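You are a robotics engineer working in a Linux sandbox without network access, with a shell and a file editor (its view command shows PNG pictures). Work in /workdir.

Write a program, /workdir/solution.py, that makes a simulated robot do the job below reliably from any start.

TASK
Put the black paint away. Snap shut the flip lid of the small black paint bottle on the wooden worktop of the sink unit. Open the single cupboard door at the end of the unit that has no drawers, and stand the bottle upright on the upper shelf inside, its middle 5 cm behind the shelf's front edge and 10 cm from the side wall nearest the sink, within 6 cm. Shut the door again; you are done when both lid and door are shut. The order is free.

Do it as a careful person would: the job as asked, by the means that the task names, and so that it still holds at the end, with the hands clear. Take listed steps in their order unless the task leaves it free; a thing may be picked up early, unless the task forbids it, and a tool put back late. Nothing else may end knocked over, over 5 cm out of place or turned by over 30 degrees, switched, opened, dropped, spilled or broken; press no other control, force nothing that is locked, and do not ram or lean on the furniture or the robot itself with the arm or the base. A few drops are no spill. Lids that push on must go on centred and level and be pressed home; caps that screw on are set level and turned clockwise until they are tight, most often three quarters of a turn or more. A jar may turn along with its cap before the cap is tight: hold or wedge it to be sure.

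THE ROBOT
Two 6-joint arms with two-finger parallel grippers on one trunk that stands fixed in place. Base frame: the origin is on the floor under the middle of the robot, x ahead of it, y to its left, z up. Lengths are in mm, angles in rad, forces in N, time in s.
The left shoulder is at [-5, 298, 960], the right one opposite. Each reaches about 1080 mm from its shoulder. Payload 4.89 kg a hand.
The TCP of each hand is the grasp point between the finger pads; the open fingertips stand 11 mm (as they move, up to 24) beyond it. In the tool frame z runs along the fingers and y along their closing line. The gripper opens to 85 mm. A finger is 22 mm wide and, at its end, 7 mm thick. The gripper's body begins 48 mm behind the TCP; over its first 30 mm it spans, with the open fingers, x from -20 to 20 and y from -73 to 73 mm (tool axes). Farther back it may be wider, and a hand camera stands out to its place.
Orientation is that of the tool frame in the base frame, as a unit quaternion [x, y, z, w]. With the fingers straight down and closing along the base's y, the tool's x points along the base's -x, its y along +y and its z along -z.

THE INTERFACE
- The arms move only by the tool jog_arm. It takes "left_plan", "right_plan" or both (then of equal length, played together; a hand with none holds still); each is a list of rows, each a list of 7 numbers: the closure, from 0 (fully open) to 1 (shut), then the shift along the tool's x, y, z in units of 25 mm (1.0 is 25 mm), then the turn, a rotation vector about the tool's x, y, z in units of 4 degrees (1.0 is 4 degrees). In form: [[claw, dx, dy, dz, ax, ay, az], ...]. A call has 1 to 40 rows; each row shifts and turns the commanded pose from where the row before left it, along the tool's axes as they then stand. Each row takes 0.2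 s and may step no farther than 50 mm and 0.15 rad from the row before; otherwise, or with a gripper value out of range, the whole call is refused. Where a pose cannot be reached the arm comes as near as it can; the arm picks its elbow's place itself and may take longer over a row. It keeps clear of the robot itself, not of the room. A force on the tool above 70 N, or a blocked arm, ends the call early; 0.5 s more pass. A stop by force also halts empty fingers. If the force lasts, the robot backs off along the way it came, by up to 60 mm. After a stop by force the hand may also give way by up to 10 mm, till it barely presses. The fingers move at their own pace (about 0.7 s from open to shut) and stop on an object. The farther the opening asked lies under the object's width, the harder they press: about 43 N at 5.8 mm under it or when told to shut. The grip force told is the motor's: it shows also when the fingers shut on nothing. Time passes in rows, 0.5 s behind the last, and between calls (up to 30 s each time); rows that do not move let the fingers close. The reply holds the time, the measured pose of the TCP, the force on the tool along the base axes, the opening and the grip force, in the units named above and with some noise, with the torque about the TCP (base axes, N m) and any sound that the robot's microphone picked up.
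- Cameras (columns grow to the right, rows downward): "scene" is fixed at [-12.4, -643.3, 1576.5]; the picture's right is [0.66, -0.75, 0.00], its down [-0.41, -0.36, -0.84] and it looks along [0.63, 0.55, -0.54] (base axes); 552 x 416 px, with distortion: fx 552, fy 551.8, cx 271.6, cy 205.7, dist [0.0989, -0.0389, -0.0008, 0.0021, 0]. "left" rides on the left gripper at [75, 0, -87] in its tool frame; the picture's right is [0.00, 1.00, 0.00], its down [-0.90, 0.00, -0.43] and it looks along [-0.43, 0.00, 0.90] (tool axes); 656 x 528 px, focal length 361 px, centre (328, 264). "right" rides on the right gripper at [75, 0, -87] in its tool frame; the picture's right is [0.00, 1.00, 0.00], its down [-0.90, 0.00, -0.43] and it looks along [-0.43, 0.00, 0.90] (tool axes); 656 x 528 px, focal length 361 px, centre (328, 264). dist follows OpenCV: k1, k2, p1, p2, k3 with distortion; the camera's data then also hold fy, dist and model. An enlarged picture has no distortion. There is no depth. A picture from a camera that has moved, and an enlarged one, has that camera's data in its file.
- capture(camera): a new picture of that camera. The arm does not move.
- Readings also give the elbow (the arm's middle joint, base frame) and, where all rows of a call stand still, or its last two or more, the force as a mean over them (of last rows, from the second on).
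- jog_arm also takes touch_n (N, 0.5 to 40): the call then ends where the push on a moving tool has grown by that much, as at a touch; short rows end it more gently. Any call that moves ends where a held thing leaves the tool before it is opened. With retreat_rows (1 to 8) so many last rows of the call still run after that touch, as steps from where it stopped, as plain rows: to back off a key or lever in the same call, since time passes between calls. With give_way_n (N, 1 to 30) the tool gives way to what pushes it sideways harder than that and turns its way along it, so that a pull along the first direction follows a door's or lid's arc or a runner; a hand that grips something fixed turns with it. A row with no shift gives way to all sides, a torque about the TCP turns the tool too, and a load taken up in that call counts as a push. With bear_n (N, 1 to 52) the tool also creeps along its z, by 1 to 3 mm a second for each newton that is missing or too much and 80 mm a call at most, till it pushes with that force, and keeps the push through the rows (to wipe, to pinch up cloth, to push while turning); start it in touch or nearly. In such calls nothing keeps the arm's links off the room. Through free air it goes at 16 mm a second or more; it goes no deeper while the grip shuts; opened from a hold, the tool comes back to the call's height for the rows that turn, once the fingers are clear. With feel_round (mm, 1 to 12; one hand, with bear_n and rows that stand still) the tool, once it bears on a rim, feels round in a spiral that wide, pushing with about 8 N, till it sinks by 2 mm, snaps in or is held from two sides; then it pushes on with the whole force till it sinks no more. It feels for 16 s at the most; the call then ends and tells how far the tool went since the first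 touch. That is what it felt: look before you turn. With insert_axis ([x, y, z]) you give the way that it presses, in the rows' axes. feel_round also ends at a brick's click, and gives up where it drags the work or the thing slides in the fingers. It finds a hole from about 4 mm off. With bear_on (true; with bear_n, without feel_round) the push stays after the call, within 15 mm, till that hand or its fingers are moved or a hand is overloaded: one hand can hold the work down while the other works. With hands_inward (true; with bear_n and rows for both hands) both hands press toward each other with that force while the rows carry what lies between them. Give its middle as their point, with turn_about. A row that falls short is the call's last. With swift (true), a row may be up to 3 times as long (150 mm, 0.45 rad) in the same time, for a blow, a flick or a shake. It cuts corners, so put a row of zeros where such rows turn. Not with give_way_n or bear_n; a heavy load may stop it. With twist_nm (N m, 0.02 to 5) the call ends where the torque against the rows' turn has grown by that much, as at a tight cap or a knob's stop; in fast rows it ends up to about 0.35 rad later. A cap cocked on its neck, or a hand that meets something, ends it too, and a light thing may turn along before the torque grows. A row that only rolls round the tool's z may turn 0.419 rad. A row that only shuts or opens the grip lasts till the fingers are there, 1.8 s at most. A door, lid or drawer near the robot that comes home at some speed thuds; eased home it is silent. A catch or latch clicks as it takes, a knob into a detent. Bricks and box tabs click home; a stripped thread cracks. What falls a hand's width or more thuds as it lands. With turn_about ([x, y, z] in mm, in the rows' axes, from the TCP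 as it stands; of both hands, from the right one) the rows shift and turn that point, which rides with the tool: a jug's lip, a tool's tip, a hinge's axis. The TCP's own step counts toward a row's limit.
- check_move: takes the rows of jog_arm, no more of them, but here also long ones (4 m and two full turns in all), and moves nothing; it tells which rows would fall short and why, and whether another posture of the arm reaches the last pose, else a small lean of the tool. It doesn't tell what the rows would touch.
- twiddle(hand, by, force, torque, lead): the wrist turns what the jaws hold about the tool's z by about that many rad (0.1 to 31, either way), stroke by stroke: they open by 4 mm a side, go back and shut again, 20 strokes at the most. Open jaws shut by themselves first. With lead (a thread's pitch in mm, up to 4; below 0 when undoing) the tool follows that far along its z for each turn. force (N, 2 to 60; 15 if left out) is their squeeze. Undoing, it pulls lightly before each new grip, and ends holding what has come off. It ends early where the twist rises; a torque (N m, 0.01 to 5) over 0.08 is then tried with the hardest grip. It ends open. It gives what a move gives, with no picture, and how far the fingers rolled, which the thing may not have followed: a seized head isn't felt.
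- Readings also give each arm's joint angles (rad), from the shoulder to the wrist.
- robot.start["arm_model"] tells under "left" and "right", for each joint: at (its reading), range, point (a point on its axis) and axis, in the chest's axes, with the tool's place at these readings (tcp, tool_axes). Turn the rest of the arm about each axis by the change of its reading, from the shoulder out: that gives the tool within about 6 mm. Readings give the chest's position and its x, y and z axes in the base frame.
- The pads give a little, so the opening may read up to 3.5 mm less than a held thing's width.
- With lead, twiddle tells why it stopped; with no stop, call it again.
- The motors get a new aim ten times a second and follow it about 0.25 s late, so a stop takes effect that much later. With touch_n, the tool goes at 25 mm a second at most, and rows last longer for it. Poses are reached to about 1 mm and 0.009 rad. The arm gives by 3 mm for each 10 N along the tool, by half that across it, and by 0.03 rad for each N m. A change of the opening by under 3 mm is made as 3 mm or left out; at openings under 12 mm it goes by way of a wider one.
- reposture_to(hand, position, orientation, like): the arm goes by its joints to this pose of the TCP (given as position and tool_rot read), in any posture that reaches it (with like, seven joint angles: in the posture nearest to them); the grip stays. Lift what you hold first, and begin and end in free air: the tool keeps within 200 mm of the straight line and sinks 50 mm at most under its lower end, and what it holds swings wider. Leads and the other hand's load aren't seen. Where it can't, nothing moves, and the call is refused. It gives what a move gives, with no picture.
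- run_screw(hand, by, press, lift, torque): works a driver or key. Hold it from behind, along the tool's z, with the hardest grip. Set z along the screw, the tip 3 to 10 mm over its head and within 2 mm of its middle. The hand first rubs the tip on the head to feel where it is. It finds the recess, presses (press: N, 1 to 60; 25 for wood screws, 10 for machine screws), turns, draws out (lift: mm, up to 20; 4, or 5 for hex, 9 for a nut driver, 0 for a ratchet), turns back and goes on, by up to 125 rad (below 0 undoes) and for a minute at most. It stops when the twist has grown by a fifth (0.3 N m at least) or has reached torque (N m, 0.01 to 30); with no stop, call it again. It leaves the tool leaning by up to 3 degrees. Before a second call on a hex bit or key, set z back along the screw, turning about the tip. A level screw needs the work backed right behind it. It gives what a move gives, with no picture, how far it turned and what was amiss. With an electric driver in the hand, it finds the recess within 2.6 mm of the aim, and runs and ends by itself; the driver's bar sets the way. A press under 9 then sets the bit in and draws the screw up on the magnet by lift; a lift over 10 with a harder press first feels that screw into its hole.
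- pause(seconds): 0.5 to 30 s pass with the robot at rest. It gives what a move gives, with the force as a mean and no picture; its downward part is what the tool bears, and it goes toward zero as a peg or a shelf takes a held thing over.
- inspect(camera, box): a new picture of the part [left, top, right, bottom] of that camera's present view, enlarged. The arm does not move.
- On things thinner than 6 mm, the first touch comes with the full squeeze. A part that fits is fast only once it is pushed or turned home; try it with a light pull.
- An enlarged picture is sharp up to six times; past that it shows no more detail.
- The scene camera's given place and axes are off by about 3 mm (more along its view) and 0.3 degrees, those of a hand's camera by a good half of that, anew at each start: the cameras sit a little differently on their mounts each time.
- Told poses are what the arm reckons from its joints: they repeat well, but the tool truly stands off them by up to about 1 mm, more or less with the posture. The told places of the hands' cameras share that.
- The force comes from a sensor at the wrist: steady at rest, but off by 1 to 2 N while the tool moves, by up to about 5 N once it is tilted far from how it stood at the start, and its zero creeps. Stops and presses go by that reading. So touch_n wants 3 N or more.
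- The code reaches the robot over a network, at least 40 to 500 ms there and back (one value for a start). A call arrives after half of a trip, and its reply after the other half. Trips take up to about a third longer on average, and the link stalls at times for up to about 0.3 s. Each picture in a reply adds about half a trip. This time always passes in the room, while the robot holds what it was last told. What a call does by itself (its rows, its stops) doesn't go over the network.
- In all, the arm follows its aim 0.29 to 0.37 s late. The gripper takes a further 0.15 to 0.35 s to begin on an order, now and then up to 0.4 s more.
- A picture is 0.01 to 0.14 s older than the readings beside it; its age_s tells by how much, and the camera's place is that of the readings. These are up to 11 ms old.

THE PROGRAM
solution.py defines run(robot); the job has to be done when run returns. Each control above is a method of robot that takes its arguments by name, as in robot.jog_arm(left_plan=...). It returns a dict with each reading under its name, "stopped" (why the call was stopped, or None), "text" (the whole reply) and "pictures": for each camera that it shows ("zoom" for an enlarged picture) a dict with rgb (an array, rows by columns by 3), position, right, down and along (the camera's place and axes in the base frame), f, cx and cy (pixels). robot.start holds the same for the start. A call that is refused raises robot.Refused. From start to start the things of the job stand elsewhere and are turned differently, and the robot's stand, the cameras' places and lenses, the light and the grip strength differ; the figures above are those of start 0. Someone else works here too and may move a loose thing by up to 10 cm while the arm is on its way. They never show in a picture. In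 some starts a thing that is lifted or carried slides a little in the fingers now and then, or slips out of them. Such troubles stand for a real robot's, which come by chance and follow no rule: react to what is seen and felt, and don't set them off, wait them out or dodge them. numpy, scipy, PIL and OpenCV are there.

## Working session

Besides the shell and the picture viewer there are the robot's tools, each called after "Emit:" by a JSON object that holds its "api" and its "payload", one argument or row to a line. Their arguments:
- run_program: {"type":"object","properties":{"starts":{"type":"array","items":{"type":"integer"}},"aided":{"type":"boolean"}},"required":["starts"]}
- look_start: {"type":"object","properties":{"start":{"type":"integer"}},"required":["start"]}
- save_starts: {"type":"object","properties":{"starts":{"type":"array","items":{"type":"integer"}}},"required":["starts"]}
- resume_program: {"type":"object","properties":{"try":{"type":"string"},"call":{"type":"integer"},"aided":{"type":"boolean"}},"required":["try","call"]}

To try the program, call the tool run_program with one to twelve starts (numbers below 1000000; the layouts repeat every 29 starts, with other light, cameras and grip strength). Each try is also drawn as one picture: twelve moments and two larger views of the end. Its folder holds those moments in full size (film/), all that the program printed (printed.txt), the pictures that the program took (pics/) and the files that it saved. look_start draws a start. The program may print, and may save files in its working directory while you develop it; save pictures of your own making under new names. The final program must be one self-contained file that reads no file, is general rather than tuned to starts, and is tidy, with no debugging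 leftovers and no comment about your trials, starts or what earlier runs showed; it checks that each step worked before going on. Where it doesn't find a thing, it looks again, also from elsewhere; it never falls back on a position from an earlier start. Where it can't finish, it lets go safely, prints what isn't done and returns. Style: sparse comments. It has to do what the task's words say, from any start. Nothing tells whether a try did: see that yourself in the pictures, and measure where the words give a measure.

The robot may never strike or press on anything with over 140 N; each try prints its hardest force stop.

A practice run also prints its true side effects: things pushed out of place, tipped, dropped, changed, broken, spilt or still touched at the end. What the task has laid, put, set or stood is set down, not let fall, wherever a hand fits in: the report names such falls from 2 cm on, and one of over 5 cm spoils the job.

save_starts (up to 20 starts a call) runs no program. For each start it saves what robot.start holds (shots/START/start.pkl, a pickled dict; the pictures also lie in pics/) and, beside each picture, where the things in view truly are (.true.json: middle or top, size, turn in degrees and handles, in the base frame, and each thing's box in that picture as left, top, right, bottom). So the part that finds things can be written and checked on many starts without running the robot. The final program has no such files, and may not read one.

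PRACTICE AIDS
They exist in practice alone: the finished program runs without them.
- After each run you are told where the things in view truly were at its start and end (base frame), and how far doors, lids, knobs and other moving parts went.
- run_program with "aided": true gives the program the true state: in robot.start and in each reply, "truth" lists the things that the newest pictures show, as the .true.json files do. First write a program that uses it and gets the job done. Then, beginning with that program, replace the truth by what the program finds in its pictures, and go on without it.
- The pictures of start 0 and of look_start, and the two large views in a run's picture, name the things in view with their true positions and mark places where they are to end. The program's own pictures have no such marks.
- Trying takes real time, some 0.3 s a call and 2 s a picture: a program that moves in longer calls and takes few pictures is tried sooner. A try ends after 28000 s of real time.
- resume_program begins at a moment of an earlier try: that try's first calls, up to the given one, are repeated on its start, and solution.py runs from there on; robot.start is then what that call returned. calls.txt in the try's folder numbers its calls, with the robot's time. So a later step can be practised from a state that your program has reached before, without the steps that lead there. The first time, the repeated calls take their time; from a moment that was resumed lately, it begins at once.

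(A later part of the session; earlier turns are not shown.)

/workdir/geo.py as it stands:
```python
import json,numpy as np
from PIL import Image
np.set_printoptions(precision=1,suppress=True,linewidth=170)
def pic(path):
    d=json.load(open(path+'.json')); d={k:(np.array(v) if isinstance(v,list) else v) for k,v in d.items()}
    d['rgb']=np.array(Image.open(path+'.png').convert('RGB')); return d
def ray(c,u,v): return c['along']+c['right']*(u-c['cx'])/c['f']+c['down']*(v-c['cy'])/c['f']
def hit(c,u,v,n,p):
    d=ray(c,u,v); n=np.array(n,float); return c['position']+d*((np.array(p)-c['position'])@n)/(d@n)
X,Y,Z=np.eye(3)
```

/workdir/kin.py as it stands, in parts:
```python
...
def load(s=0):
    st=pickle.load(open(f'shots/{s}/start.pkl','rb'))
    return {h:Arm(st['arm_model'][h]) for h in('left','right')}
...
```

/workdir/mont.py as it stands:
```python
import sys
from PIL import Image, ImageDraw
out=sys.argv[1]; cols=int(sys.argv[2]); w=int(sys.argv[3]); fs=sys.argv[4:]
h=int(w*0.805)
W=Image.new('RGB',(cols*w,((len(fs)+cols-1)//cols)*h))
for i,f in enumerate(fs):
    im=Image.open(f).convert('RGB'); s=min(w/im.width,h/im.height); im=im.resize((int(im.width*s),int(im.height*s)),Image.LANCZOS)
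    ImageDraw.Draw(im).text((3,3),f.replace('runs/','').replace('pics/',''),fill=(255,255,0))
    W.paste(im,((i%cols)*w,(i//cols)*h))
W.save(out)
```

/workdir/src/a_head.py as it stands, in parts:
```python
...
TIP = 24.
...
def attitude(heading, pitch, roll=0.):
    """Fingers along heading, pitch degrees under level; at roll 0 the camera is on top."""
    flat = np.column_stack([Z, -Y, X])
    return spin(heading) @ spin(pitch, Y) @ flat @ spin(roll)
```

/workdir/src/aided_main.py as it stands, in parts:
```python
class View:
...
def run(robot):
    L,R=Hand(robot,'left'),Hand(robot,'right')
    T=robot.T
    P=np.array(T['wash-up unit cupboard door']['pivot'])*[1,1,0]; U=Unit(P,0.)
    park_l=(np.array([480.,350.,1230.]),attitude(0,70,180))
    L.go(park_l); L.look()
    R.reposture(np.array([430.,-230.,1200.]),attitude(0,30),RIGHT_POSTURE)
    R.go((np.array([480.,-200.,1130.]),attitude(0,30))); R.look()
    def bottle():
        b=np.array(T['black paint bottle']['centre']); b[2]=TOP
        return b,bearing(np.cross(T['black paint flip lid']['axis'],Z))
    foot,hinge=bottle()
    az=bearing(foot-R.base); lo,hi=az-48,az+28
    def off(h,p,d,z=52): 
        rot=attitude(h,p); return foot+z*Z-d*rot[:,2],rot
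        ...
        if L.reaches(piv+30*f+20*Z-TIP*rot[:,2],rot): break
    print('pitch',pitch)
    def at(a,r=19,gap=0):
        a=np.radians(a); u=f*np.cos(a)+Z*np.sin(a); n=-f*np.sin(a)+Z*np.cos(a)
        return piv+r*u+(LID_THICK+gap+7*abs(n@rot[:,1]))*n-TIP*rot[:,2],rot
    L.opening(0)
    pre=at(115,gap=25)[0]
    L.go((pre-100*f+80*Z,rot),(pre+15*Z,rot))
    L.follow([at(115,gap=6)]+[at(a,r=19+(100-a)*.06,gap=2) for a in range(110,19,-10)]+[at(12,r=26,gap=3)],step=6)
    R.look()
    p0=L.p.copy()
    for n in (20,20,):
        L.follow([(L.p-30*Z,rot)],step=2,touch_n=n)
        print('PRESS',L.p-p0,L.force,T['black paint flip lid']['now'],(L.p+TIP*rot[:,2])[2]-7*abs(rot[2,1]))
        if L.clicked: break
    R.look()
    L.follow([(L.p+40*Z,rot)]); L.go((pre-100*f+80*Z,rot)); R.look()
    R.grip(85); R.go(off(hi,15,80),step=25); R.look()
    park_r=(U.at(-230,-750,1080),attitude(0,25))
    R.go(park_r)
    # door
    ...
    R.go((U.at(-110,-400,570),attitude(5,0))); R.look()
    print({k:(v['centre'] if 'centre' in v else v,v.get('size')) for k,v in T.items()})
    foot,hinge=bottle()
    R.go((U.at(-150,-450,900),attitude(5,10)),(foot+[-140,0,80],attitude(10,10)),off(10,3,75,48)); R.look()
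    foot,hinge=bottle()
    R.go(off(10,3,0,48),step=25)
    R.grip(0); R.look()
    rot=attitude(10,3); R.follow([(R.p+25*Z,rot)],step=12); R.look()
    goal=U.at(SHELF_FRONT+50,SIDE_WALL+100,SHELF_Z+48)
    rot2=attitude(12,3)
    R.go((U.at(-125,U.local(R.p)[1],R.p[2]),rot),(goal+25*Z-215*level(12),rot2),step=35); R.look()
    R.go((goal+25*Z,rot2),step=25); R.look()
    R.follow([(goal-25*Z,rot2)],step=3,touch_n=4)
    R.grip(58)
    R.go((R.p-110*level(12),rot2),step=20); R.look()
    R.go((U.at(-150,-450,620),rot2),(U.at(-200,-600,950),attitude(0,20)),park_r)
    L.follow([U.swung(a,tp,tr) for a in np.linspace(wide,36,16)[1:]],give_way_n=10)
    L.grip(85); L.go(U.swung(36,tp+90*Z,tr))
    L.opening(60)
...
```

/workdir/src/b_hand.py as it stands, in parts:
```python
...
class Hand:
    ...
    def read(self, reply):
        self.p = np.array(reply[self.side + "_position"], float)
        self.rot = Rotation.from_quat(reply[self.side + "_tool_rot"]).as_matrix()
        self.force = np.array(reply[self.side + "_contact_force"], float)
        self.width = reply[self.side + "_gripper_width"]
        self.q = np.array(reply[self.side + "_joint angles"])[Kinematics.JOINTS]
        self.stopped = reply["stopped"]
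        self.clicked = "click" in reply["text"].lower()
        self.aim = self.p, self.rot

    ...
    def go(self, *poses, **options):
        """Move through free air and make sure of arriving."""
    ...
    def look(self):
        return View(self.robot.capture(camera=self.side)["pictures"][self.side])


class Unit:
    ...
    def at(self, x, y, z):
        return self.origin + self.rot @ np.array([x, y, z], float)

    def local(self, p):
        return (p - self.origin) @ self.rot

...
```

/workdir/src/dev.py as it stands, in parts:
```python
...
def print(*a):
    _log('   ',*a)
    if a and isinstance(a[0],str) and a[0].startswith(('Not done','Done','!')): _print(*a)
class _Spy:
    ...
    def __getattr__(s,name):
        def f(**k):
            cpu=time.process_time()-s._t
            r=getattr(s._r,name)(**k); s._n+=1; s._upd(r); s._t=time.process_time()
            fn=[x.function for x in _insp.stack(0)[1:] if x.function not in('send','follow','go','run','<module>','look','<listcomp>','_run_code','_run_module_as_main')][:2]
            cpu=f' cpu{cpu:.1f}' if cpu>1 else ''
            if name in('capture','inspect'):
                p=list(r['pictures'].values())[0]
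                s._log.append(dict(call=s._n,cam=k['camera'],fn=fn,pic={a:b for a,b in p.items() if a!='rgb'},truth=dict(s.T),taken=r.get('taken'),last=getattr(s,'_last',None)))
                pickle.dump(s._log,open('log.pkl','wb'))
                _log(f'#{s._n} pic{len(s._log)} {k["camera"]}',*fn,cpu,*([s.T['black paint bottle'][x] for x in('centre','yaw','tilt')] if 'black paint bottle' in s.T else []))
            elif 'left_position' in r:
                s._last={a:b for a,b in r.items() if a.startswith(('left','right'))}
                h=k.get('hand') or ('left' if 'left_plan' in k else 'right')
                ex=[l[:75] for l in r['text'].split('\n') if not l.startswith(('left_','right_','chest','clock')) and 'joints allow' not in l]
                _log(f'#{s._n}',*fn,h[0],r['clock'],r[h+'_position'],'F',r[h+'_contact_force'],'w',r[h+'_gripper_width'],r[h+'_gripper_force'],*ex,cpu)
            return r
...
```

```bash
cd /workdir; grep -h -A1 -B2 'PRESS' runs/006_start11/log.txt | cut -c1-200; for s in 11 3 16 4 7 8 10 15; do echo == $s $(grep -h 'pitch' runs/006_start$s/log.txt) $(grep -h PRESS runs/006_start$s/log.txt); grep ' pic' runs/006_start$s/log.txt | sed -n '2,5p' | cut -d' ' -f5- | tr '\n' '|'; echo; grep ' pic' runs/006_start$s/log.txt | tail -8 | head -6| cut -d' ' -f5- | tr '\n' '|'; echo; grep ' r .*stopped' runs/006_start$s/log.txt | cut -c1-80; python3 - <<E
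import pickle
l=pickle.load(open('runs/006_start$s/log.pkl','rb'))
import numpy as np
P=np.array(l[0]['truth']['wash-up unit cupboard door']['pivot'])*[1,1,0]
print(sorted({tuple((np.array(v['centre'])-P).astype(int).tolist()) for e in l for k,v in e['truth'].items() if 'black' not in k and 'door' not in k and 'centre' in v}))
E
done; fs=""; for s in 11 3 16 4 7 8 10 15; do f=($(ls runs/006_start$s/pics/*.png)); fs="$fs ${f[-4]} ${f[-3]}"; done; python3 mont.py pics/a.png 6 328 $fs
```

```text
#24 pic8 right  [886.0, -182.0, 956.0] 49.0 0
#25 l 36.9 [881.1, -177.1, 1033.0] F [1.5, -2.0, 4.8] w 0.0 20.5 stopped in row 14 (left hand): the force on the tool changed by as much as  
    PRESS [ 0.3  0.  -5.9] [ 1.5 -2.   4.8] 8.9 1010.1154200973388
#26 l 39.6 [881.1, -177.1, 1032.7] F [1.7, -1.8, 4.4] w 0.0 20.1 stopped in row 11 (left hand): the force on the tool changed by as much as  
    PRESS [ 0.3  0.  -6.2] [ 1.7 -1.8  4.4] 7.9 1009.8154200973388
#27 pic9 right  [886.0, -182.0, 956.0] 49.0 0
== 11 pitch 50 PRESS [ 0.3 0. -5.9] [ 1.5 -2. 4.8] 8.9 1010.1154200973388 PRESS [ 0.3 0. -6.2] [ 1.7 -1.8 4.4] 7.9 1009.8154200973388
[886.0, -182.0, 956.0] 71.0 0|[886.0, -182.0, 956.0] 71.0 0|[886.0, -182.0, 956.0] 71.0 0|[886.0, -182.0, 956.0] 71.0 0|
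[886.0, -182.0, 956.0] 49.0 0|[886.0, -182.0, 956.0] 49.0 0|[886.0, -182.0, 981.0] 49.0 0|[749.0, -65.0, 591.0] 51.0 0|[960.0, -20.0, 591.0] 51.0 0|[960.0, -20.0, 565.0] 51.0 0|
#67 r 104.9 [960.5, -19.6, 567.2] F [-3.5, 1.5, 0.7] w 31.6 34.6 stopped in row 
[(119, -271, 609), (119, -271, 692), (171, -207, 913), (177, -376, 226), (177, -376, 287), (179, -557, 915), (222, -227, 257), (222, -227, 341), (264, -156, 609), (264, -156, 692), (436, -304, 578), (436, -304, 639), (442, -478, 926)]
== 3 pitch 70 PRESS [-0.2 0.2 -5.3] [-0.3 1.6 3.1] 8.0 1011.1532360978584 PRESS [ 0.3 -0.2 -7.2] [0.9 0.8 1.4] 2.5 1009.2532360978586
[770.0, -165.0, 956.0] 90.0 0|[770.0, -165.0, 956.0] 90.0 0|[770.0, -165.0, 956.0] 90.0 0|[770.0, -165.0, 956.0] 90.0 0|
[770.0, -165.0, 956.0] 46.0 0|[770.0, -166.0, 956.0] 45.0 0|[770.0, -166.0, 981.0] 46.0 0|[649.0, 35.0, 590.0] 48.0 0|[860.0, 81.0, 591.0] 48.0 0|[860.0, 81.0, 565.0] 48.0 0|
#71 r 126.1 [860.1, 80.3, 567.7] F [2.5, -2.2, 0.3] w 31.2 31.7 stopped in row 1
[(119, -271, 609), (119, -271, 692), (171, -207, 913), (177, -376, 226), (177, -376, 287), (179, -543, 915), (222, -227, 257), (222, -227, 341), (264, -156, 609), (264, -156, 692), (436, -304, 578), (436, -304, 639)]
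== 16 pitch 70 PRESS [-0.3 0. -5.5] [-1.1 3.1 4. ] 7.8 1010.2532360978586 PRESS [ 0. -0.1 -8.1] [-1.7 0.9 4.3] -0.0 1007.6532360978584
[702.0, -260.0, 956.0] -45.0 0|[702.0, -260.0, 956.0] -45.0 0|[702.0, -260.0, 956.0] -45.0 0|[702.0, -260.0, 956.0] -45.0 0|
[702.0, -260.0, 956.0] 31.0 0|[703.0, -260.0, 956.0] 30.0 0|[702.0, -260.0, 982.0] 30.0 1|[599.0, -116.0, 590.0] 37.0 0|[810.0, -70.0, 590.0] 40.0 0|[810.0, -69.0, 565.0] 40.0 0|
#66 r 120.0 [810.9, -69.8, 568.3] F [-3.3, -2.5, 1.5] w 32.5 40.3 stopped in row
[(119, -271, 609), (119, -271, 692), (171, -207, 913), (177, -376, 226), (177, -376, 287), (179, -505, 915), (222, -227, 257), (222, -227, 341), (264, -156, 609), (264, -156, 692), (436, -304, 578), (436, -304, 639)]
== 4 pitch 70 PRESS [ 0.8 -0.6 -7.4] [-0.3 0.1 0.5] -0.0 1008.2532360978586
[753.0, -89.0, 956.0] -138.0 0|[753.0, -89.0, 956.0] -138.0 0|[753.0, -89.0, 956.0] -138.0 0|[753.0, -89.0, 956.0] -138.0 0|
[752.0, -90.0, 956.0] 51.0 0|[752.0, -90.0, 956.0] 51.0 0|[752.0, -91.0, 981.0] 51.0 0|[650.0, -15.0, 591.0] 53.0 1|[861.0, 30.0, 591.0] 53.0 0|[861.0, 29.0, 565.0] 52.0 0|
#80 r 134.2 [860.9, 29.5, 568.4] F [0.4, 2.0, 4.6] w 32.0 20.1 stopped in row 11
[(119, -271, 609), (119, -271, 692), (171, -207, 913), (177, -376, 226), (177, -376, 287), (179, -536, 915), (222, -227, 257), (222, -227, 341), (264, -156, 609), (264, -156, 692), (436, -304, 578), (436, -304, 639)]
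== 7 pitch 70 PRESS [ 1. -0.9 -7.4] [-0.6 0.6 2.9] -0.0 1008.0532360978585
[754.0, -161.0, 956.0] -61.0 0|[754.0, -161.0, 956.0] -61.0 0|[754.0, -161.0, 956.0] -61.0 0|[754.0, -161.0, 956.0] -61.0 0|
[754.0, -162.0, 956.0] 43.0 0|[754.0, -162.0, 956.0] 43.0 0|[754.0, -162.0, 981.0] 43.0 0|[651.0, -15.0, 592.0] 44.0 0|[860.0, 30.0, 591.0] 45.0 0|[861.0, 30.0, 565.0] 45.0 0|
#73 r 130.6 [860.1, 30.2, 566.7] F [2.8, 2.5, 0.7] w 32.0 29.9 stopped in row 11
[(119, -271, 609), (119, -271, 692), (171, -207, 913), (177, -376, 226), (177, -376, 287), (212, -478, 915), (222, -227, 257), (222, -227, 341), (264, -156, 609), (264, -156, 692), (436, -304, 578), (436, -304, 639)]
== 8 pitch 70 PRESS [ 0.6 -0.7 -6.8] [ 1.2 -1.2 2.3] -0.0 1008.4532360978586
[741.0, -154.0, 956.0] -145.0 0|[741.0, -154.0, 956.0] -145.0 0|[741.0, -154.0, 956.0] -145.0 0|[741.0, -154.0, 956.0] -145.0 0|
[741.0, -153.0, 956.0] 47.0 0|[741.0, -153.0, 956.0] 47.0 0|[741.0, -153.0, 981.0] 47.0 0|[600.0, -114.0, 591.0] 49.0 0|[810.0, -71.0, 591.0] 49.0 0|[811.0, -71.0, 565.0] 49.0 0|
#77 r 137.4 [811.2, -70.3, 567.5] F [2.7, -3.4, 4.2] w 31.7 31.9 stopped in row 
[(119, -271, 609), (119, -271, 692), (171, -207, 913), (177, -376, 226), (177, -376, 287), (179, -528, 915), (222, -227, 257), (222, -227, 341), (264, -156, 609), (264, -156, 692), (436, -304, 578), (436, -304, 639), (442, -478, 926)]
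== 10 pitch 65 PRESS [ 0.2 -0.4 -7.2] [0.3 0.3 4.1] -0.0 1007.7902852789356
[760.0, -210.0, 956.0] 172.0 0|[760.0, -210.0, 956.0] 172.0 0|[760.0, -210.0, 956.0] 172.0 0|[760.0, -210.0, 956.0] 172.0 0|
[761.0, -210.0, 956.0] 43.0 0|[761.0, -209.0, 956.0] 44.0 0|[760.0, -209.0, 981.0] 44.0 0|[650.0, -65.0, 590.0] 46.0 0|[859.0, -19.0, 591.0] 46.0 0|[860.0, -19.0, 565.0] 46.0 0|
#70 r 120.0 [860.4, -19.4, 567.3] F [-2.1, 0.3, 1.8] w 31.7 31.0 stopped in row 
[(119, -271, 609), (119, -271, 692), (171, -207, 913), (177, -376, 226), (177, -376, 287), (179, -511, 915), (222, -227, 257), (222, -227, 341), (264, -156, 609), (264, -156, 692), (436, -304, 578), (436, -304, 639)]
== 15 pitch 70 PRESS [ 0.7 -0.4 -8. ] [-0.7 0.1 1.4] -0.0 1008.2532360978586
[799.0, -64.0, 956.0] -117.0 0|[799.0, -64.0, 956.0] -117.0 0|[799.0, -64.0, 956.0] -117.0 0|[799.0, -64.0, 956.0] -117.0 0|
[801.0, -62.0, 956.0] 51.0 0|[801.0, -62.0, 956.0] 51.0 0|[801.0, -62.0, 981.0] 51.0 1|[649.0, -14.0, 591.0] 53.0 0|[859.0, 29.0, 590.0] 53.0 0|[860.0, 29.0, 565.0] 53.0 0|
#78 r 134.5 [860.8, 29.5, 567.7] F [-2.2, -4.4, -0.6] w 32.0 35.6 stopped in row
[(119, -271, 609), (119, -271, 692), (171, -207, 913), (177, -376, 226), (177, -376, 287), (179, -563, 915), (222, -227, 257), (222, -227, 341), (264, -156, 609), (264, -156, 692), (436, -304, 578), (436, -304, 639), (442, -478, 926)]
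```

View /workdir/pics/a.png

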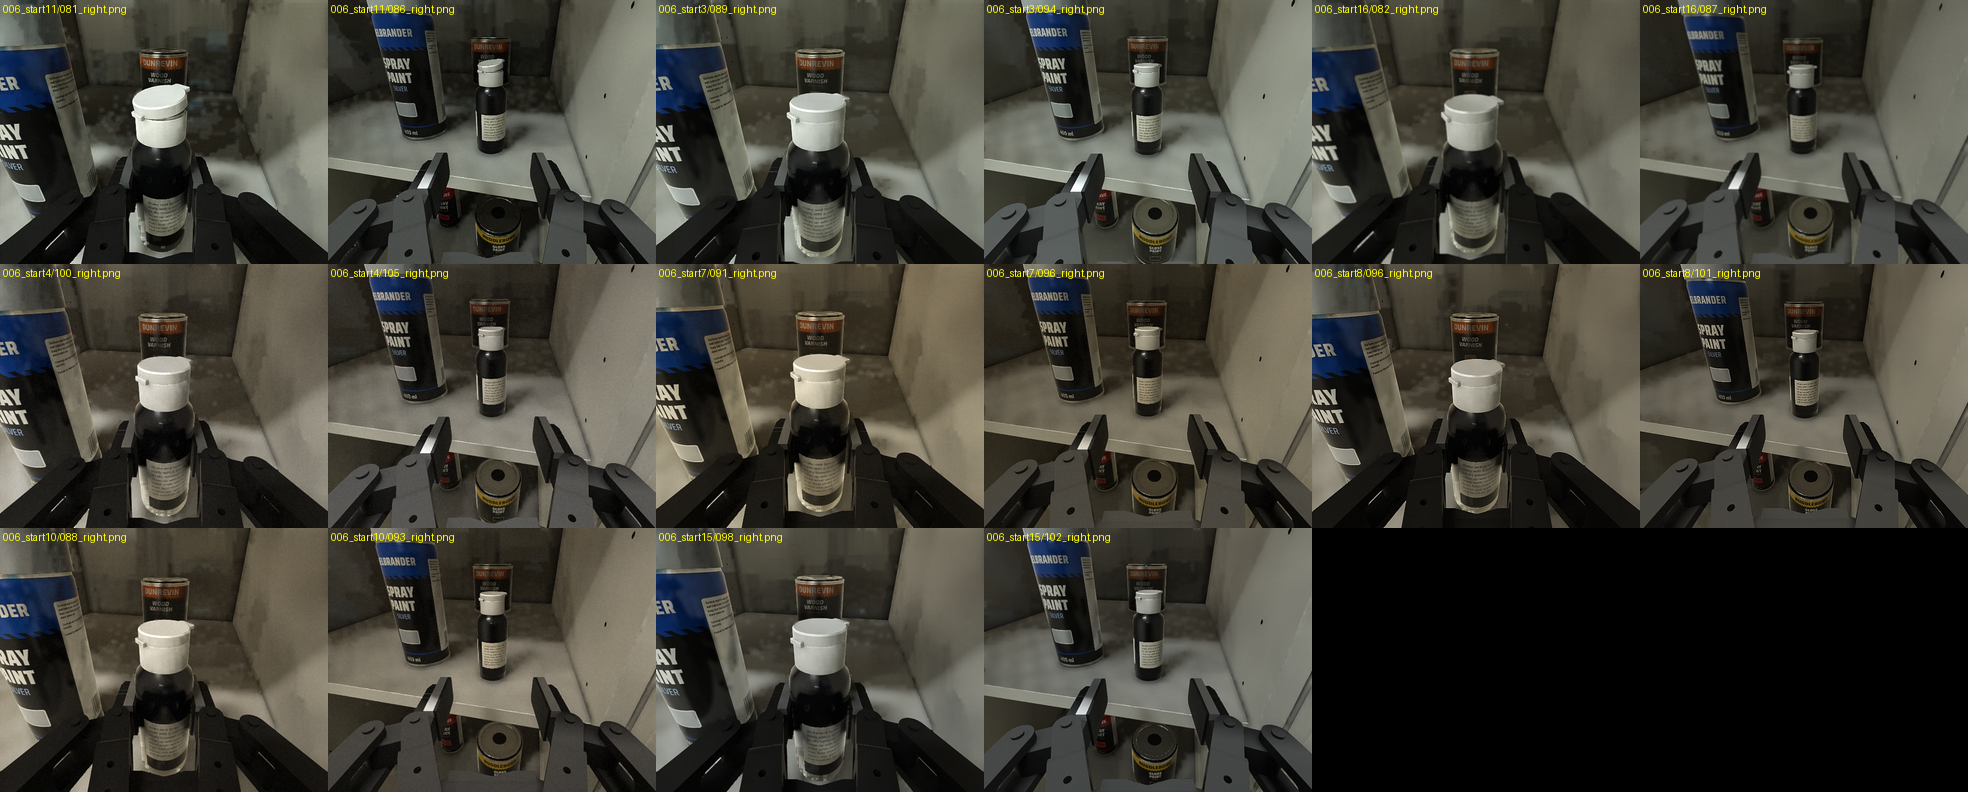

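```bash
cd /workdir; grep -A3 'PRESS' runs/006_start3/log.txt | cut -c1-150 | head -8; python3 - <<'E'
import pickle,glob,numpy as np
from scipy.spatial.transform import Rotation as Rot
M=[]
for f in glob.glob('shots/*/start.pkl'):
    s=pickle.load(open(f,'rb'))
    for h in('left','right'):
        p=s['pictures'][h]; R=Rot.from_quat(s[h+'_tool_rot']).as_matrix()
        M.append(list(R.T@(p['position']-s[h+'_position']))+list(R.T@p['along'])+[p['f'],p['cx'],p['cy'],'dist' in p,*p['rgb'].shape[:2]])
np.set_printoptions(precision=2,suppress=True,linewidth=150);print(np.min(M,0),np.max(M,0),sep='\n')
s=open('src/aided_main.py').read()
s=s.replace("park_l=(np.array([480.,350.,1230.]),attitude(0,70,180))","park_l=(np.array([540.,380.,1250.]),attitude(0,80,180))")
s=s.replace("L.go(park_l); L.look()","L.go(park_l); L.look()\n    L.go((U.at(-90,30,1200),attitude(0,85,180))); L.look(); L.go(park_l)")
s=s.replace("+[at(12,r=26,gap=3)],step=6)","+[(piv+23*f+13*Z-TIP*rot[:,2]+7*np.sign(rot[2,1])*rot[:,1],rot)],step=6)")
s=s.replace("for n in (20,20,):","for n in (40,40,):").replace("(L.p-30*Z,rot)","(L.p-40*Z,rot)")
s=s.replace(",48)",",42)").replace("SHELF_Z+48","SHELF_Z+42").replace("off(10,3,75,42)","off(10,3,75,52)")
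s=s.replace("R.go((U.at(-125,U.local(R.p)[1],R.p[2]),rot),(goal","R.go((U.at(-125,U.local(R.p)[1],R.p[2]),rot),step=35); R.look(); R.go((goal")
open('src/aided_main.py','w').write(s)
E
cat src/a_head.py src/b_hand.py src/aided_main.py src/dev.py > solution.py
```

```text
    PRESS [-0.2  0.2 -5.3] [-0.3  1.6  3.1] 8.0 1011.1532360978584
#28 l 47.8 [771.5, -166.5, 1034.2] F [0.9, 0.8, 1.4] w 0.0 26.0 stopped in row 10 (left hand): the force on the tool changed by as much as  
    PRESS [ 0.3 -0.2 -7.2] [0.9 0.8 1.4] 2.5 1009.2532360978586
#29 pic9 right  [770.0, -165.0, 956.0] 46.0 0
#30 l 49.2 [772.2, -166.7, 1073.0] F [-0.1, 0.7, 0.2] w 0.0 25.3 heard: click 
#31 l 51.8 [653.6, -50.3, 1108.2] F [0.1, 0.8, 0.6] w 0.0 26.1 
[ 73.92  -1.1  -88.7   -0.43  -0.     0.9  360.6  328.   264.     0.   528.   656.  ]
[ 76.2    0.95 -86.2   -0.43   0.     0.9  360.6  328.   264.     0.   528.   656.  ]
```

Emit:
{"api": "run_program", "payload": {
  "starts": [0,1,2,5,6,9,11,12,13,14,17,18],
  "aided": true
}}

```text
start 0: the program ran to its end; ended at 195 s after 88 calls; force stops 0; side effects: none; picture: runs/007_start0/film.png
truly, at the start (base frame, mm): black paint flip lid middle [698.0, -223.0, 1016.0], turned to 110.0 degrees (shut 0.0, open 165.0); wash-up unit cupboard door middle [727.0, 158.0, 510.0], turned to 0.0 degrees (shut 0.0, open 94.0); black paint bottle middle [720.0, -223.0, 956.0], turned 90.0 degrees; black paint bottle's cap middle [720.0, -223.0, 999.0], turned 90.0 degrees
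truly, at the end (base frame, mm): wash-up unit cupboard door middle [727.0, 158.0, 510.0], turned to 0.0 degrees (shut 0.0, open 94.0)
truly, parts that move: black paint flip lid turns from 0 (shut) to 165 (open) degrees: 110 at the start, -0 to 110 on the way, -0 at the end; wash-up unit cupboard door turns from 0 (shut) to 94 (open) degrees: 0 at the start, 0 to 75.5 on the way, 0 at the end; left wash-up unit sink cupboard door turns from 0 (shut) to 94 (open) degrees: 0 at the start, 0 to 0 on the way, 0 at the end

start 1: the program ran to its end; ended at 172 s after 93 calls; force stops 0; side effects: none; picture: runs/007_start1/film.png
truly, at the start (base frame, mm): black paint flip lid middle [698.0, -235.0, 1016.0], turned to 110.0 degrees (shut 0.0, open 165.0); wash-up unit cupboard door middle [727.0, 158.0, 510.0], turned to 0.0 degrees (shut 0.0, open 94.0); black paint bottle middle [720.0, -235.0, 956.0], turned 90.0 degrees; black paint bottle's cap middle [720.0, -235.0, 999.0], turned 90.0 degrees; rag middle [889.0, 201.0, 913.0], its own corners [[1066.0, 43.0, 914.0], [1045.0, 366.0, 913.0], [723.0, 352.0, 914.0], [743.0, 29.0, 913.0]], 100% lying open
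truly, at the end (base frame, mm): wash-up unit cupboard door middle [727.0, 158.0, 510.0], turned to -0.0 degrees (shut 0.0, open 94.0)
truly, parts that move: black paint flip lid turns from 0 (shut) to 165 (open) degrees: 110 at the start, -0 to 110 on the way, -0 at the end; wash-up unit cupboard door turns from 0 (shut) to 94 (open) degrees: 0 at the start, 0 to 75.6 on the way, -0 at the end; left wash-up unit sink cupboard door turns from 0 (shut) to 94 (open) degrees: 0 at the start, 0 to 0 on the way, 0 at the end

start 2: the program ran to its end; ended at 159 s after 89 calls; force stops 0; side effects: none; picture: runs/007_start2/film.png
truly, at the start (base frame, mm): black paint flip lid middle [782.0, -166.0, 1016.0], turned to 110.0 degrees (shut 0.0, open 165.0); wash-up unit cupboard door middle [777.0, 108.0, 510.0], turned to 0.0 degrees (shut 0.0, open 94.0); black paint bottle middle [798.0, -151.0, 956.0], turned 132.0 degrees; black paint bottle's cap middle [798.0, -151.0, 999.0], turned 132.0 degrees
truly, at the end (base frame, mm): wash-up unit cupboard door middle [777.0, 108.0, 510.0], turned to 0.0 degrees (shut 0.0, open 94.0)
truly, parts that move: black paint flip lid turns from 0 (shut) to 165 (open) degrees: 110 at the start, -0 to 110 on the way, -0 at the end; wash-up unit cupboard door turns from 0 (shut) to 94 (open) degrees: 0 at the start, 0 to 80.3 on the way, 0 at the end; left wash-up unit sink cupboard door turns from 0 (shut) to 94 (open) degrees: 0 at the start, 0 to 0 on the way, 0 at the end

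start 5: the program ran to its end; ended at 152 s after 89 calls; force stops 0; side effects: none; picture: runs/007_start5/film.png
truly, at the start (base frame, mm): black paint flip lid middle [719.0, -72.0, 1016.0], turned to 110.0 degrees (shut 0.0, open 165.0); wash-up unit cupboard door middle [727.0, 158.0, 510.0], turned to 0.0 degrees (shut 0.0, open 94.0); black paint bottle middle [737.0, -61.0, 956.0], turned 121.0 degrees; black paint bottle's cap middle [737.0, -61.0, 999.0], turned 121.0 degrees
truly, at the end (base frame, mm): wash-up unit cupboard door middle [727.0, 158.0, 510.0], turned to 0.0 degrees (shut 0.0, open 94.0)
truly, parts that move: black paint flip lid turns from 0 (shut) to 165 (open) degrees: 110 at the start, -0 to 110 on the way, -0 at the end; wash-up unit cupboard door turns from 0 (shut) to 94 (open) degrees: 0 at the start, 0 to 75.7 on the way, 0 at the end; left wash-up unit sink cupboard door turns from 0 (shut) to 94 (open) degrees: 0 at the start, 0 to 0 on the way, 0 at the end

start 6: the program ran to its end; ended at 166 s after 95 calls; force stops 0; side effects: none; picture: runs/007_start6/film.png
truly, at the start (base frame, mm): black paint flip lid middle [795.0, -107.0, 1016.0], turned to 110.0 degrees (shut 0.0, open 165.0); wash-up unit cupboard door middle [777.0, 158.0, 510.0], turned to 0.0 degrees (shut 0.0, open 94.0); black paint bottle middle [789.0, -86.0, 956.0], turned -164.0 degrees; black paint bottle's cap middle [789.0, -86.0, 999.0], turned -164.0 degrees
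truly, at the end (base frame, mm): wash-up unit cupboard door middle [777.0, 158.0, 510.0], turned to -0.0 degrees (shut 0.0, open 94.0)
truly, parts that move: black paint flip lid turns from 0 (shut) to 165 (open) degrees: 110 at the start, -0 to 110 on the way, -0 at the end; wash-up unit cupboard door turns from 0 (shut) to 94 (open) degrees: 0 at the start, 0 to 79.8 on the way, -0 at the end; left wash-up unit sink cupboard door turns from 0 (shut) to 94 (open) degrees: 0 at the start, 0 to 0 on the way, 0 at the end

start 9: the program ran to its end; ended at 141 s after 83 calls; force stops 0; side effects: none; picture: runs/007_start9/film.png
truly, at the start (base frame, mm): black paint flip lid middle [782.0, -131.0, 1016.0], turned to 110.0 degrees (shut 0.0, open 165.0); wash-up unit cupboard door middle [777.0, 158.0, 510.0], turned to 0.0 degrees (shut 0.0, open 94.0); black paint bottle middle [800.0, -143.0, 956.0], turned 55.0 degrees
truly, at the end (base frame, mm): wash-up unit cupboard door middle [777.0, 158.0, 510.0], turned to 0.0 degrees (shut 0.0, open 94.0)
truly, parts that move: black paint flip lid turns from 0 (shut) to 165 (open) degrees: 110 at the start, -0 to 110 on the way, -0 at the end; wash-up unit cupboard door turns from 0 (shut) to 94 (open) degrees: 0 at the start, 0 to 80.2 on the way, 0 at the end; left wash-up unit sink cupboard door turns from 0 (shut) to 94 (open) degrees: 0 at the start, 0 to 0 on the way, 0 at the end

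start 11: the program ran to its end; ended at 159 s after 97 calls; force stops 0; side effects: none; picture: runs/007_start11/film.png
truly, at the start (base frame, mm): black paint flip lid middle [866.0, -175.0, 1016.0], turned to 110.0 degrees (shut 0.0, open 165.0); wash-up unit cupboard door middle [877.0, 108.0, 510.0], turned to 0.0 degrees (shut 0.0, open 94.0); black paint bottle middle [886.0, -182.0, 956.0], turned 71.0 degrees
truly, at the end (base frame, mm): wash-up unit cupboard door middle [877.0, 108.0, 510.0], turned to -0.0 degrees (shut 0.0, open 94.0)
truly, parts that move: black paint flip lid turns from 0 (shut) to 165 (open) degrees: 110 at the start, -0 to 110 on the way, -0 at the end; wash-up unit cupboard door turns from 0 (shut) to 94 (open) degrees: 0 at the start, 0 to 80.2 on the way, -0 at the end; left wash-up unit sink cupboard door turns from 0 (shut) to 94 (open) degrees: 0 at the start, 0 to 0 on the way, 0 at the end

start 12: the program ran to its end; ended at 156 s after 90 calls; force stops 0; side effects: none; picture: runs/007_start12/film.png
truly, at the start (base frame, mm): black paint flip lid middle [726.0, -184.0, 1016.0], turned to 110.0 degrees (shut 0.0, open 165.0); wash-up unit cupboard door middle [727.0, 58.0, 510.0], turned to 0.0 degrees (shut 0.0, open 94.0); black paint bottle middle [748.0, -184.0, 956.0], turned 91.0 degrees; black paint bottle's cap middle [748.0, -184.0, 999.0], turned 91.0 degrees
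truly, at the end (base frame, mm): wash-up unit cupboard door middle [727.0, 57.0, 510.0], turned to 0.0 degrees (shut 0.0, open 94.0)
truly, parts that move: black paint flip lid turns from 0 (shut) to 165 (open) degrees: 110 at the start, -0 to 110 on the way, -0 at the end; wash-up unit cupboard door turns from 0 (shut) to 94 (open) degrees: 0 at the start, 0 to 75.5 on the way, 0 at the end; left wash-up unit sink cupboard door turns from 0 (shut) to 94 (open) degrees: 0 at the start, 0 to 0 on the way, 0 at the end

start 13: the program ran to its end; ended at 187 s after 93 calls; force stops 0; side effects: none; picture: runs/007_start13/film.png
truly, at the start (base frame, mm): black paint flip lid middle [766.0, -134.0, 1016.0], turned to 110.0 degrees (shut 0.0, open 165.0); wash-up unit cupboard door middle [777.0, 108.0, 510.0], turned to 0.0 degrees (shut 0.0, open 94.0); black paint bottle middle [785.0, -124.0, 956.0], turned 117.0 degrees
truly, at the end (base frame, mm): wash-up unit cupboard door middle [777.0, 108.0, 510.0], turned to -0.0 degrees (shut 0.0, open 94.0)
truly, parts that move: black paint flip lid turns from 0 (shut) to 165 (open) degrees: 110 at the start, -0 to 110 on the way, -0 at the end; wash-up unit cupboard door turns from 0 (shut) to 94 (open) degrees: 0 at the start, 0 to 80 on the way, -0 at the end; left wash-up unit sink cupboard door turns from 0 (shut) to 94 (open) degrees: 0 at the start, 0 to 0 on the way, 0 at the end

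start 14: the program ran to its end; ended at 165 s after 87 calls; force stops 0; side effects: none; picture: runs/007_start14/film.png
truly, at the start (base frame, mm): black paint flip lid middle [715.0, -129.0, 1016.0], turned to 110.0 degrees (shut 0.0, open 165.0); wash-up unit cupboard door middle [727.0, 108.0, 510.0], turned to 0.0 degrees (shut 0.0, open 94.0); black paint bottle middle [737.0, -128.0, 956.0], turned 91.0 degrees; black paint bottle's cap middle [737.0, -128.0, 999.0], turned 91.0 degrees; rag middle [889.0, 151.0, 913.0], its own corners [[1066.0, -7.0, 914.0], [1045.0, 316.0, 913.0], [723.0, 302.0, 914.0], [743.0, -21.0, 913.0]], 100% lying open
truly, at the end (base frame, mm): wash-up unit cupboard door middle [727.0, 108.0, 510.0], turned to 0.0 degrees (shut 0.0, open 94.0)
truly, parts that move: black paint flip lid turns from 0 (shut) to 165 (open) degrees: 110 at the start, -0 to 110 on the way, -0 at the end; wash-up unit cupboard door turns from 0 (shut) to 94 (open) degrees: 0 at the start, 0 to 75.4 on the way, 0 at the end; left wash-up unit sink cupboard door turns from 0 (shut) to 94 (open) degrees: 0 at the start, 0 to 0 on the way, 0 at the end

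start 17: the program ran to its end; ended at 193 s after 91 calls; force stops 0; side effects: none; picture: runs/007_start17/film.png
truly, at the start (base frame, mm): black paint flip lid middle [745.0, -96.0, 1016.0], turned to 110.0 degrees (shut 0.0, open 165.0); wash-up unit cupboard door middle [777.0, 208.0, 510.0], turned to 0.0 degrees (shut 0.0, open 94.0); black paint bottle middle [754.0, -76.0, 956.0], turned 155.0 degrees; black paint bottle's cap middle [754.0, -76.0, 999.0], turned 155.0 degrees
truly, at the end (base frame, mm): wash-up unit cupboard door middle [777.0, 207.0, 510.0], turned to 0.0 degrees (shut 0.0, open 94.0)
truly, parts that move: black paint flip lid turns from 0 (shut) to 165 (open) degrees: 110 at the start, -0 to 110 on the way, -0 at the end; wash-up unit cupboard door turns from 0 (shut) to 94 (open) degrees: 0 at the start, 0 to 80 on the way, 0 at the end; left wash-up unit sink cupboard door turns from 0 (shut) to 94 (open) degrees: 0 at the start, 0 to 0 on the way, 0 at the end

start 18: the program ran to its end; ended at 186 s after 96 calls; force stops 0; side effects: none; picture: runs/007_start18/film.png
truly, at the start (base frame, mm): black paint flip lid middle [773.0, -161.0, 1016.0], turned to 110.0 degrees (shut 0.0, open 165.0); wash-up unit cupboard door middle [777.0, 158.0, 510.0], turned to 0.0 degrees (shut 0.0, open 94.0); black paint bottle middle [754.0, -152.0, 956.0], turned -116.0 degrees; black paint bottle's cap middle [754.0, -152.0, 999.0], turned -116.0 degrees
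truly, at the end (base frame, mm): wash-up unit cupboard door middle [777.0, 158.0, 510.0], turned to -0.0 degrees (shut 0.0, open 94.0)
truly, parts that move: black paint flip lid turns from 0 (shut) to 165 (open) degrees: 110 at the start, -0 to 110 on the way, -0 at the end; wash-up unit cupboard door turns from 0 (shut) to 94 (open) degrees: 0 at the start, 0 to 80.1 on the way, -0 at the end; left wash-up unit sink cupboard door turns from 0 (shut) to 94 (open) degrees: 0 at the start, 0 to 0 on the way, 0 at the end
```

```bash
cd /workdir; for s in 0 1 2 5 6 9 11 12 13 14 17 18; do echo == $s $(grep -h 'pitch' runs/007_start$s/log.txt) $(grep -h PRESS runs/007_start$s/log.txt | sed 's/PRESS.*\]//' | cut -c1-18) clicks $(grep -h 'heard' runs/007_start$s/log.txt | sed 's/ .*heard//; s/stopped.*//') '|' $(grep ' pic' runs/007_start$s/log.txt | sed -n '3p;6p' | cut -d' ' -f5-) '|' $(grep ' pic' runs/007_start$s/log.txt | tail -7 | head -5| awk '{print $7,$8,$9}'); done; grep -h 'left hand\|right hand' runs/007*/log.txt | grep -v 'the force on' | cut -c1-200|head; grep -h -B1 -A1 PRESS runs/007_start11/log.txt | cut -c1-120
```

```text
== 0 pitch 70 -0.0 1006.453 clicks #28: click #82: click | [720.0, -223.0, 956.0] 90.0 0 [720.0, -223.0, 956.0] 90.0 0 | 42.0 0 46.0 1 48.0 3 48.0 3 48.0 0
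== 1 pitch 70 -0.0 1008.353 clicks #28: click #87: click | [720.0, -235.0, 956.0] 90.0 0 [720.0, -235.0, 956.0] 90.0 0 | 42.0 0 45.0 1 47.0 1 47.0 1 47.0 0
== 2 pitch 70 -0.0 1007.553 clicks #28: click #84: click | [798.0, -151.0, 956.0] 132.0 0 [798.0, -151.0, 956.0] 132.0 0 | 55.0 0 55.0 1 57.0 0 57.0 0 57.0 0
== 5 pitch 70 -0.0 1007.253 clicks #28: click #83: click | [737.0, -61.0, 956.0] 121.0 0 [737.0, -61.0, 956.0] 121.0 0 | 50.0 0 50.0 0 52.0 0 52.0 0 52.0 0
== 6 pitch 70 -0.0 1008.253 clicks #34: click #90: click | [789.0, -86.0, 956.0] -164.0 0 [789.0, -86.0, 956.0] -164.0 0 | 54.0 0 54.0 0 56.0 0 56.0 0 56.0 0
== 9 pitch 70 -0.0 1006.253 clicks #22: click #78: click | [800.0, -143.0, 956.0] 55.0 0 [800.0, -143.0, 956.0] 55.0 0 | 54.0 0 54.0 1 56.0 0 56.0 0 56.0 0
== 11 pitch 50 -0.0 1006.915 clicks #30: click #92: click | [886.0, -182.0, 956.0] 71.0 0 [886.0, -182.0, 956.0] 71.0 0 | 48.0 1 48.0 0 50.0 0 49.0 0 49.0 0
== 12 pitch 70 -0.0 1007.953 clicks #28: click #85: click | [748.0, -184.0, 956.0] 91.0 0 [748.0, -184.0, 956.0] 91.0 0 | 43.0 0 43.0 0 45.0 0 45.0 0 45.0 0
== 13 pitch 70 -0.0 1008.153 clicks #30: click #87: click | [785.0, -124.0, 956.0] 117.0 0 [785.0, -124.0, 956.0] 117.0 0 | 49.0 1 49.0 0 51.0 0 51.0 0 51.0 0
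== 14 pitch 70 -0.0 1007.053 clicks #28: click #82: click | [737.0, -128.0, 956.0] 91.0 0 [737.0, -128.0, 956.0] 91.0 0 | 45.0 0 46.0 0 47.0 0 47.0 0 47.0 0
== 17 pitch 70 -0.0 1007.953 clicks #33: click #86: click | [754.0, -76.0, 956.0] 155.0 0 [754.0, -76.0, 956.0] 155.0 0 | 52.0 0 51.0 0 54.0 0 53.0 0 53.0 0
== 18 pitch 70 -0.0 1007.853 clicks #32: click #90: click | [754.0, -152.0, 956.0] -116.0 0 [754.0, -152.0, 956.0] -116.0 0 | 37.0 0 37.0 0 39.0 0 39.0 0 39.0 0
#30 l 45.4 [885.1, -181.4, 1029.8] F [0.7, -1.1, 3.6] w 0.0 27.0 heard: click stopped in row 21 (left hand): the force o
    PRESS [ 0.6 -0.1 -9.4] [ 0.7 -1.1  3.6] -0.0 1006.9154200973387
#31 pic10 right  [887.0, -181.0, 956.0] 49.0 0
```

```bash
cd /workdir; cat > data.py <<'E'
import pickle,glob,numpy as np,os
from PIL import Image
def load(run):
    L=pickle.load(open(run+'/log.pkl','rb'))
    fs=[f for f in sorted(glob.glob(run+'/pics/*.png')) if not os.path.basename(f).startswith('000')]
    assert len(fs)==len(L),(run,len(fs),len(L))
    for e,f in zip(L,fs): e['file']=f; e['run']=run
    return L
def picture(e):
    p=dict(e['pic']); p['rgb']=np.array(Image.open(e['file']).convert('RGB')); return p
def bottle(e):
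    T=e['truth']; b=T['black paint bottle']; l=T['black paint flip lid']
    h=np.cross(l['axis'],[0,0,1.])
    return np.array(b['centre'])-[0,0,46],np.degrees(np.arctan2(h[1],h[0])),l['now']
def origin(e): return np.array(e['truth']['wash-up unit cupboard door']['pivot'])*[1,1,0]
E
python3 - <<'E'
from data import *
np.set_printoptions(precision=0,suppress=True,linewidth=170)
for r in sorted(glob.glob('runs/007*')):
    L=load(r); print(r,[ (bottle(e)[0]-e['last']['right_position']).round().tolist() for e in L[-8:-3]])
from geo import *
L=load('runs/007_start0'); e=L[-9]; print(e['file'],e['truth']['black paint bottle'])
ims=[Image.open(L[i]['file']).crop(b).resize((480,720),Image.LANCZOS) for i,b in((5,(228,90,428,390)),(7,(168,40,488,520)),(-9,(228,90,428,390)),(-8,(168,40,488,520)))]
W=Image.new('RGB',(1920,720))
for i,m in enumerate(ims): W.paste(m,(480*i,0))
W.save('pics/a.png')
E
```

```text
runs/007_start0 [[0.0, -0.0, -42.0], [0.0, -0.0, -42.0], [-2.0, -1.0, -44.0], [-5.0, -0.0, -49.0], [-4.0, -1.0, -49.0]]
runs/007_start1 [[-0.0, 0.0, -42.0], [-0.0, -0.0, -42.0], [-1.0, -0.0, -43.0], [-1.0, -1.0, -43.0], [-1.0, 0.0, -43.0]]
runs/007_start11 [[-2.0, -1.0, -42.0], [-1.0, 0.0, -42.0], [-1.0, 0.0, -42.0], [-1.0, -0.0, -42.0], [-3.0, -1.0, -44.0]]
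runs/007_start12 [[-0.0, -1.0, -42.0], [0.0, -1.0, -42.0], [-0.0, -0.0, -42.0], [0.0, -0.0, -42.0], [1.0, -1.0, -41.0]]
runs/007_start13 [[0.0, 1.0, -41.0], [0.0, 1.0, -42.0], [1.0, 0.0, -41.0], [1.0, 1.0, -42.0], [1.0, 1.0, -42.0]]
runs/007_start14 [[1.0, 0.0, -42.0], [-0.0, -0.0, -43.0], [0.0, -0.0, -42.0], [1.0, -0.0, -42.0], [1.0, -1.0, -43.0]]
runs/007_start17 [[-1.0, -1.0, -42.0], [-0.0, -0.0, -42.0], [-0.0, -0.0, -42.0], [0.0, -0.0, -42.0], [-1.0, -0.0, -42.0]]
runs/007_start18 [[-1.0, -0.0, -42.0], [0.0, -0.0, -42.0], [-1.0, -0.0, -42.0], [-0.0, -0.0, -41.0], [0.0, -1.0, -42.0]]
runs/007_start2 [[-1.0, 0.0, -42.0], [-1.0, 0.0, -43.0], [0.0, 0.0, -42.0], [-0.0, 1.0, -42.0], [-1.0, 0.0, -42.0]]
runs/007_start5 [[1.0, -0.0, -42.0], [0.0, -0.0, -42.0], [1.0, -0.0, -42.0], [0.0, 0.0, -41.0], [0.0, -0.0, -42.0]]
runs/007_start6 [[-0.0, 1.0, -43.0], [0.0, -0.0, -43.0], [0.0, 0.0, -43.0], [0.0, 0.0, -43.0], [0.0, 1.0, -42.0]]
runs/007_start9 [[-0.0, -0.0, -41.0], [-0.0, -1.0, -42.0], [0.0, -0.0, -42.0], [-0.0, -0.0, -42.0], [0.0, -0.0, -41.0]]
runs/007_start0/pics/074_right.png {'name': 'black paint bottle', 'centre': [719.0, -223.0, 956.0], 'size': [34.0, 34.0, 92.0], 'yaw': 41.0, 'tilt': 0, 'foot_top_z': [910.0, 1002.0]}
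```

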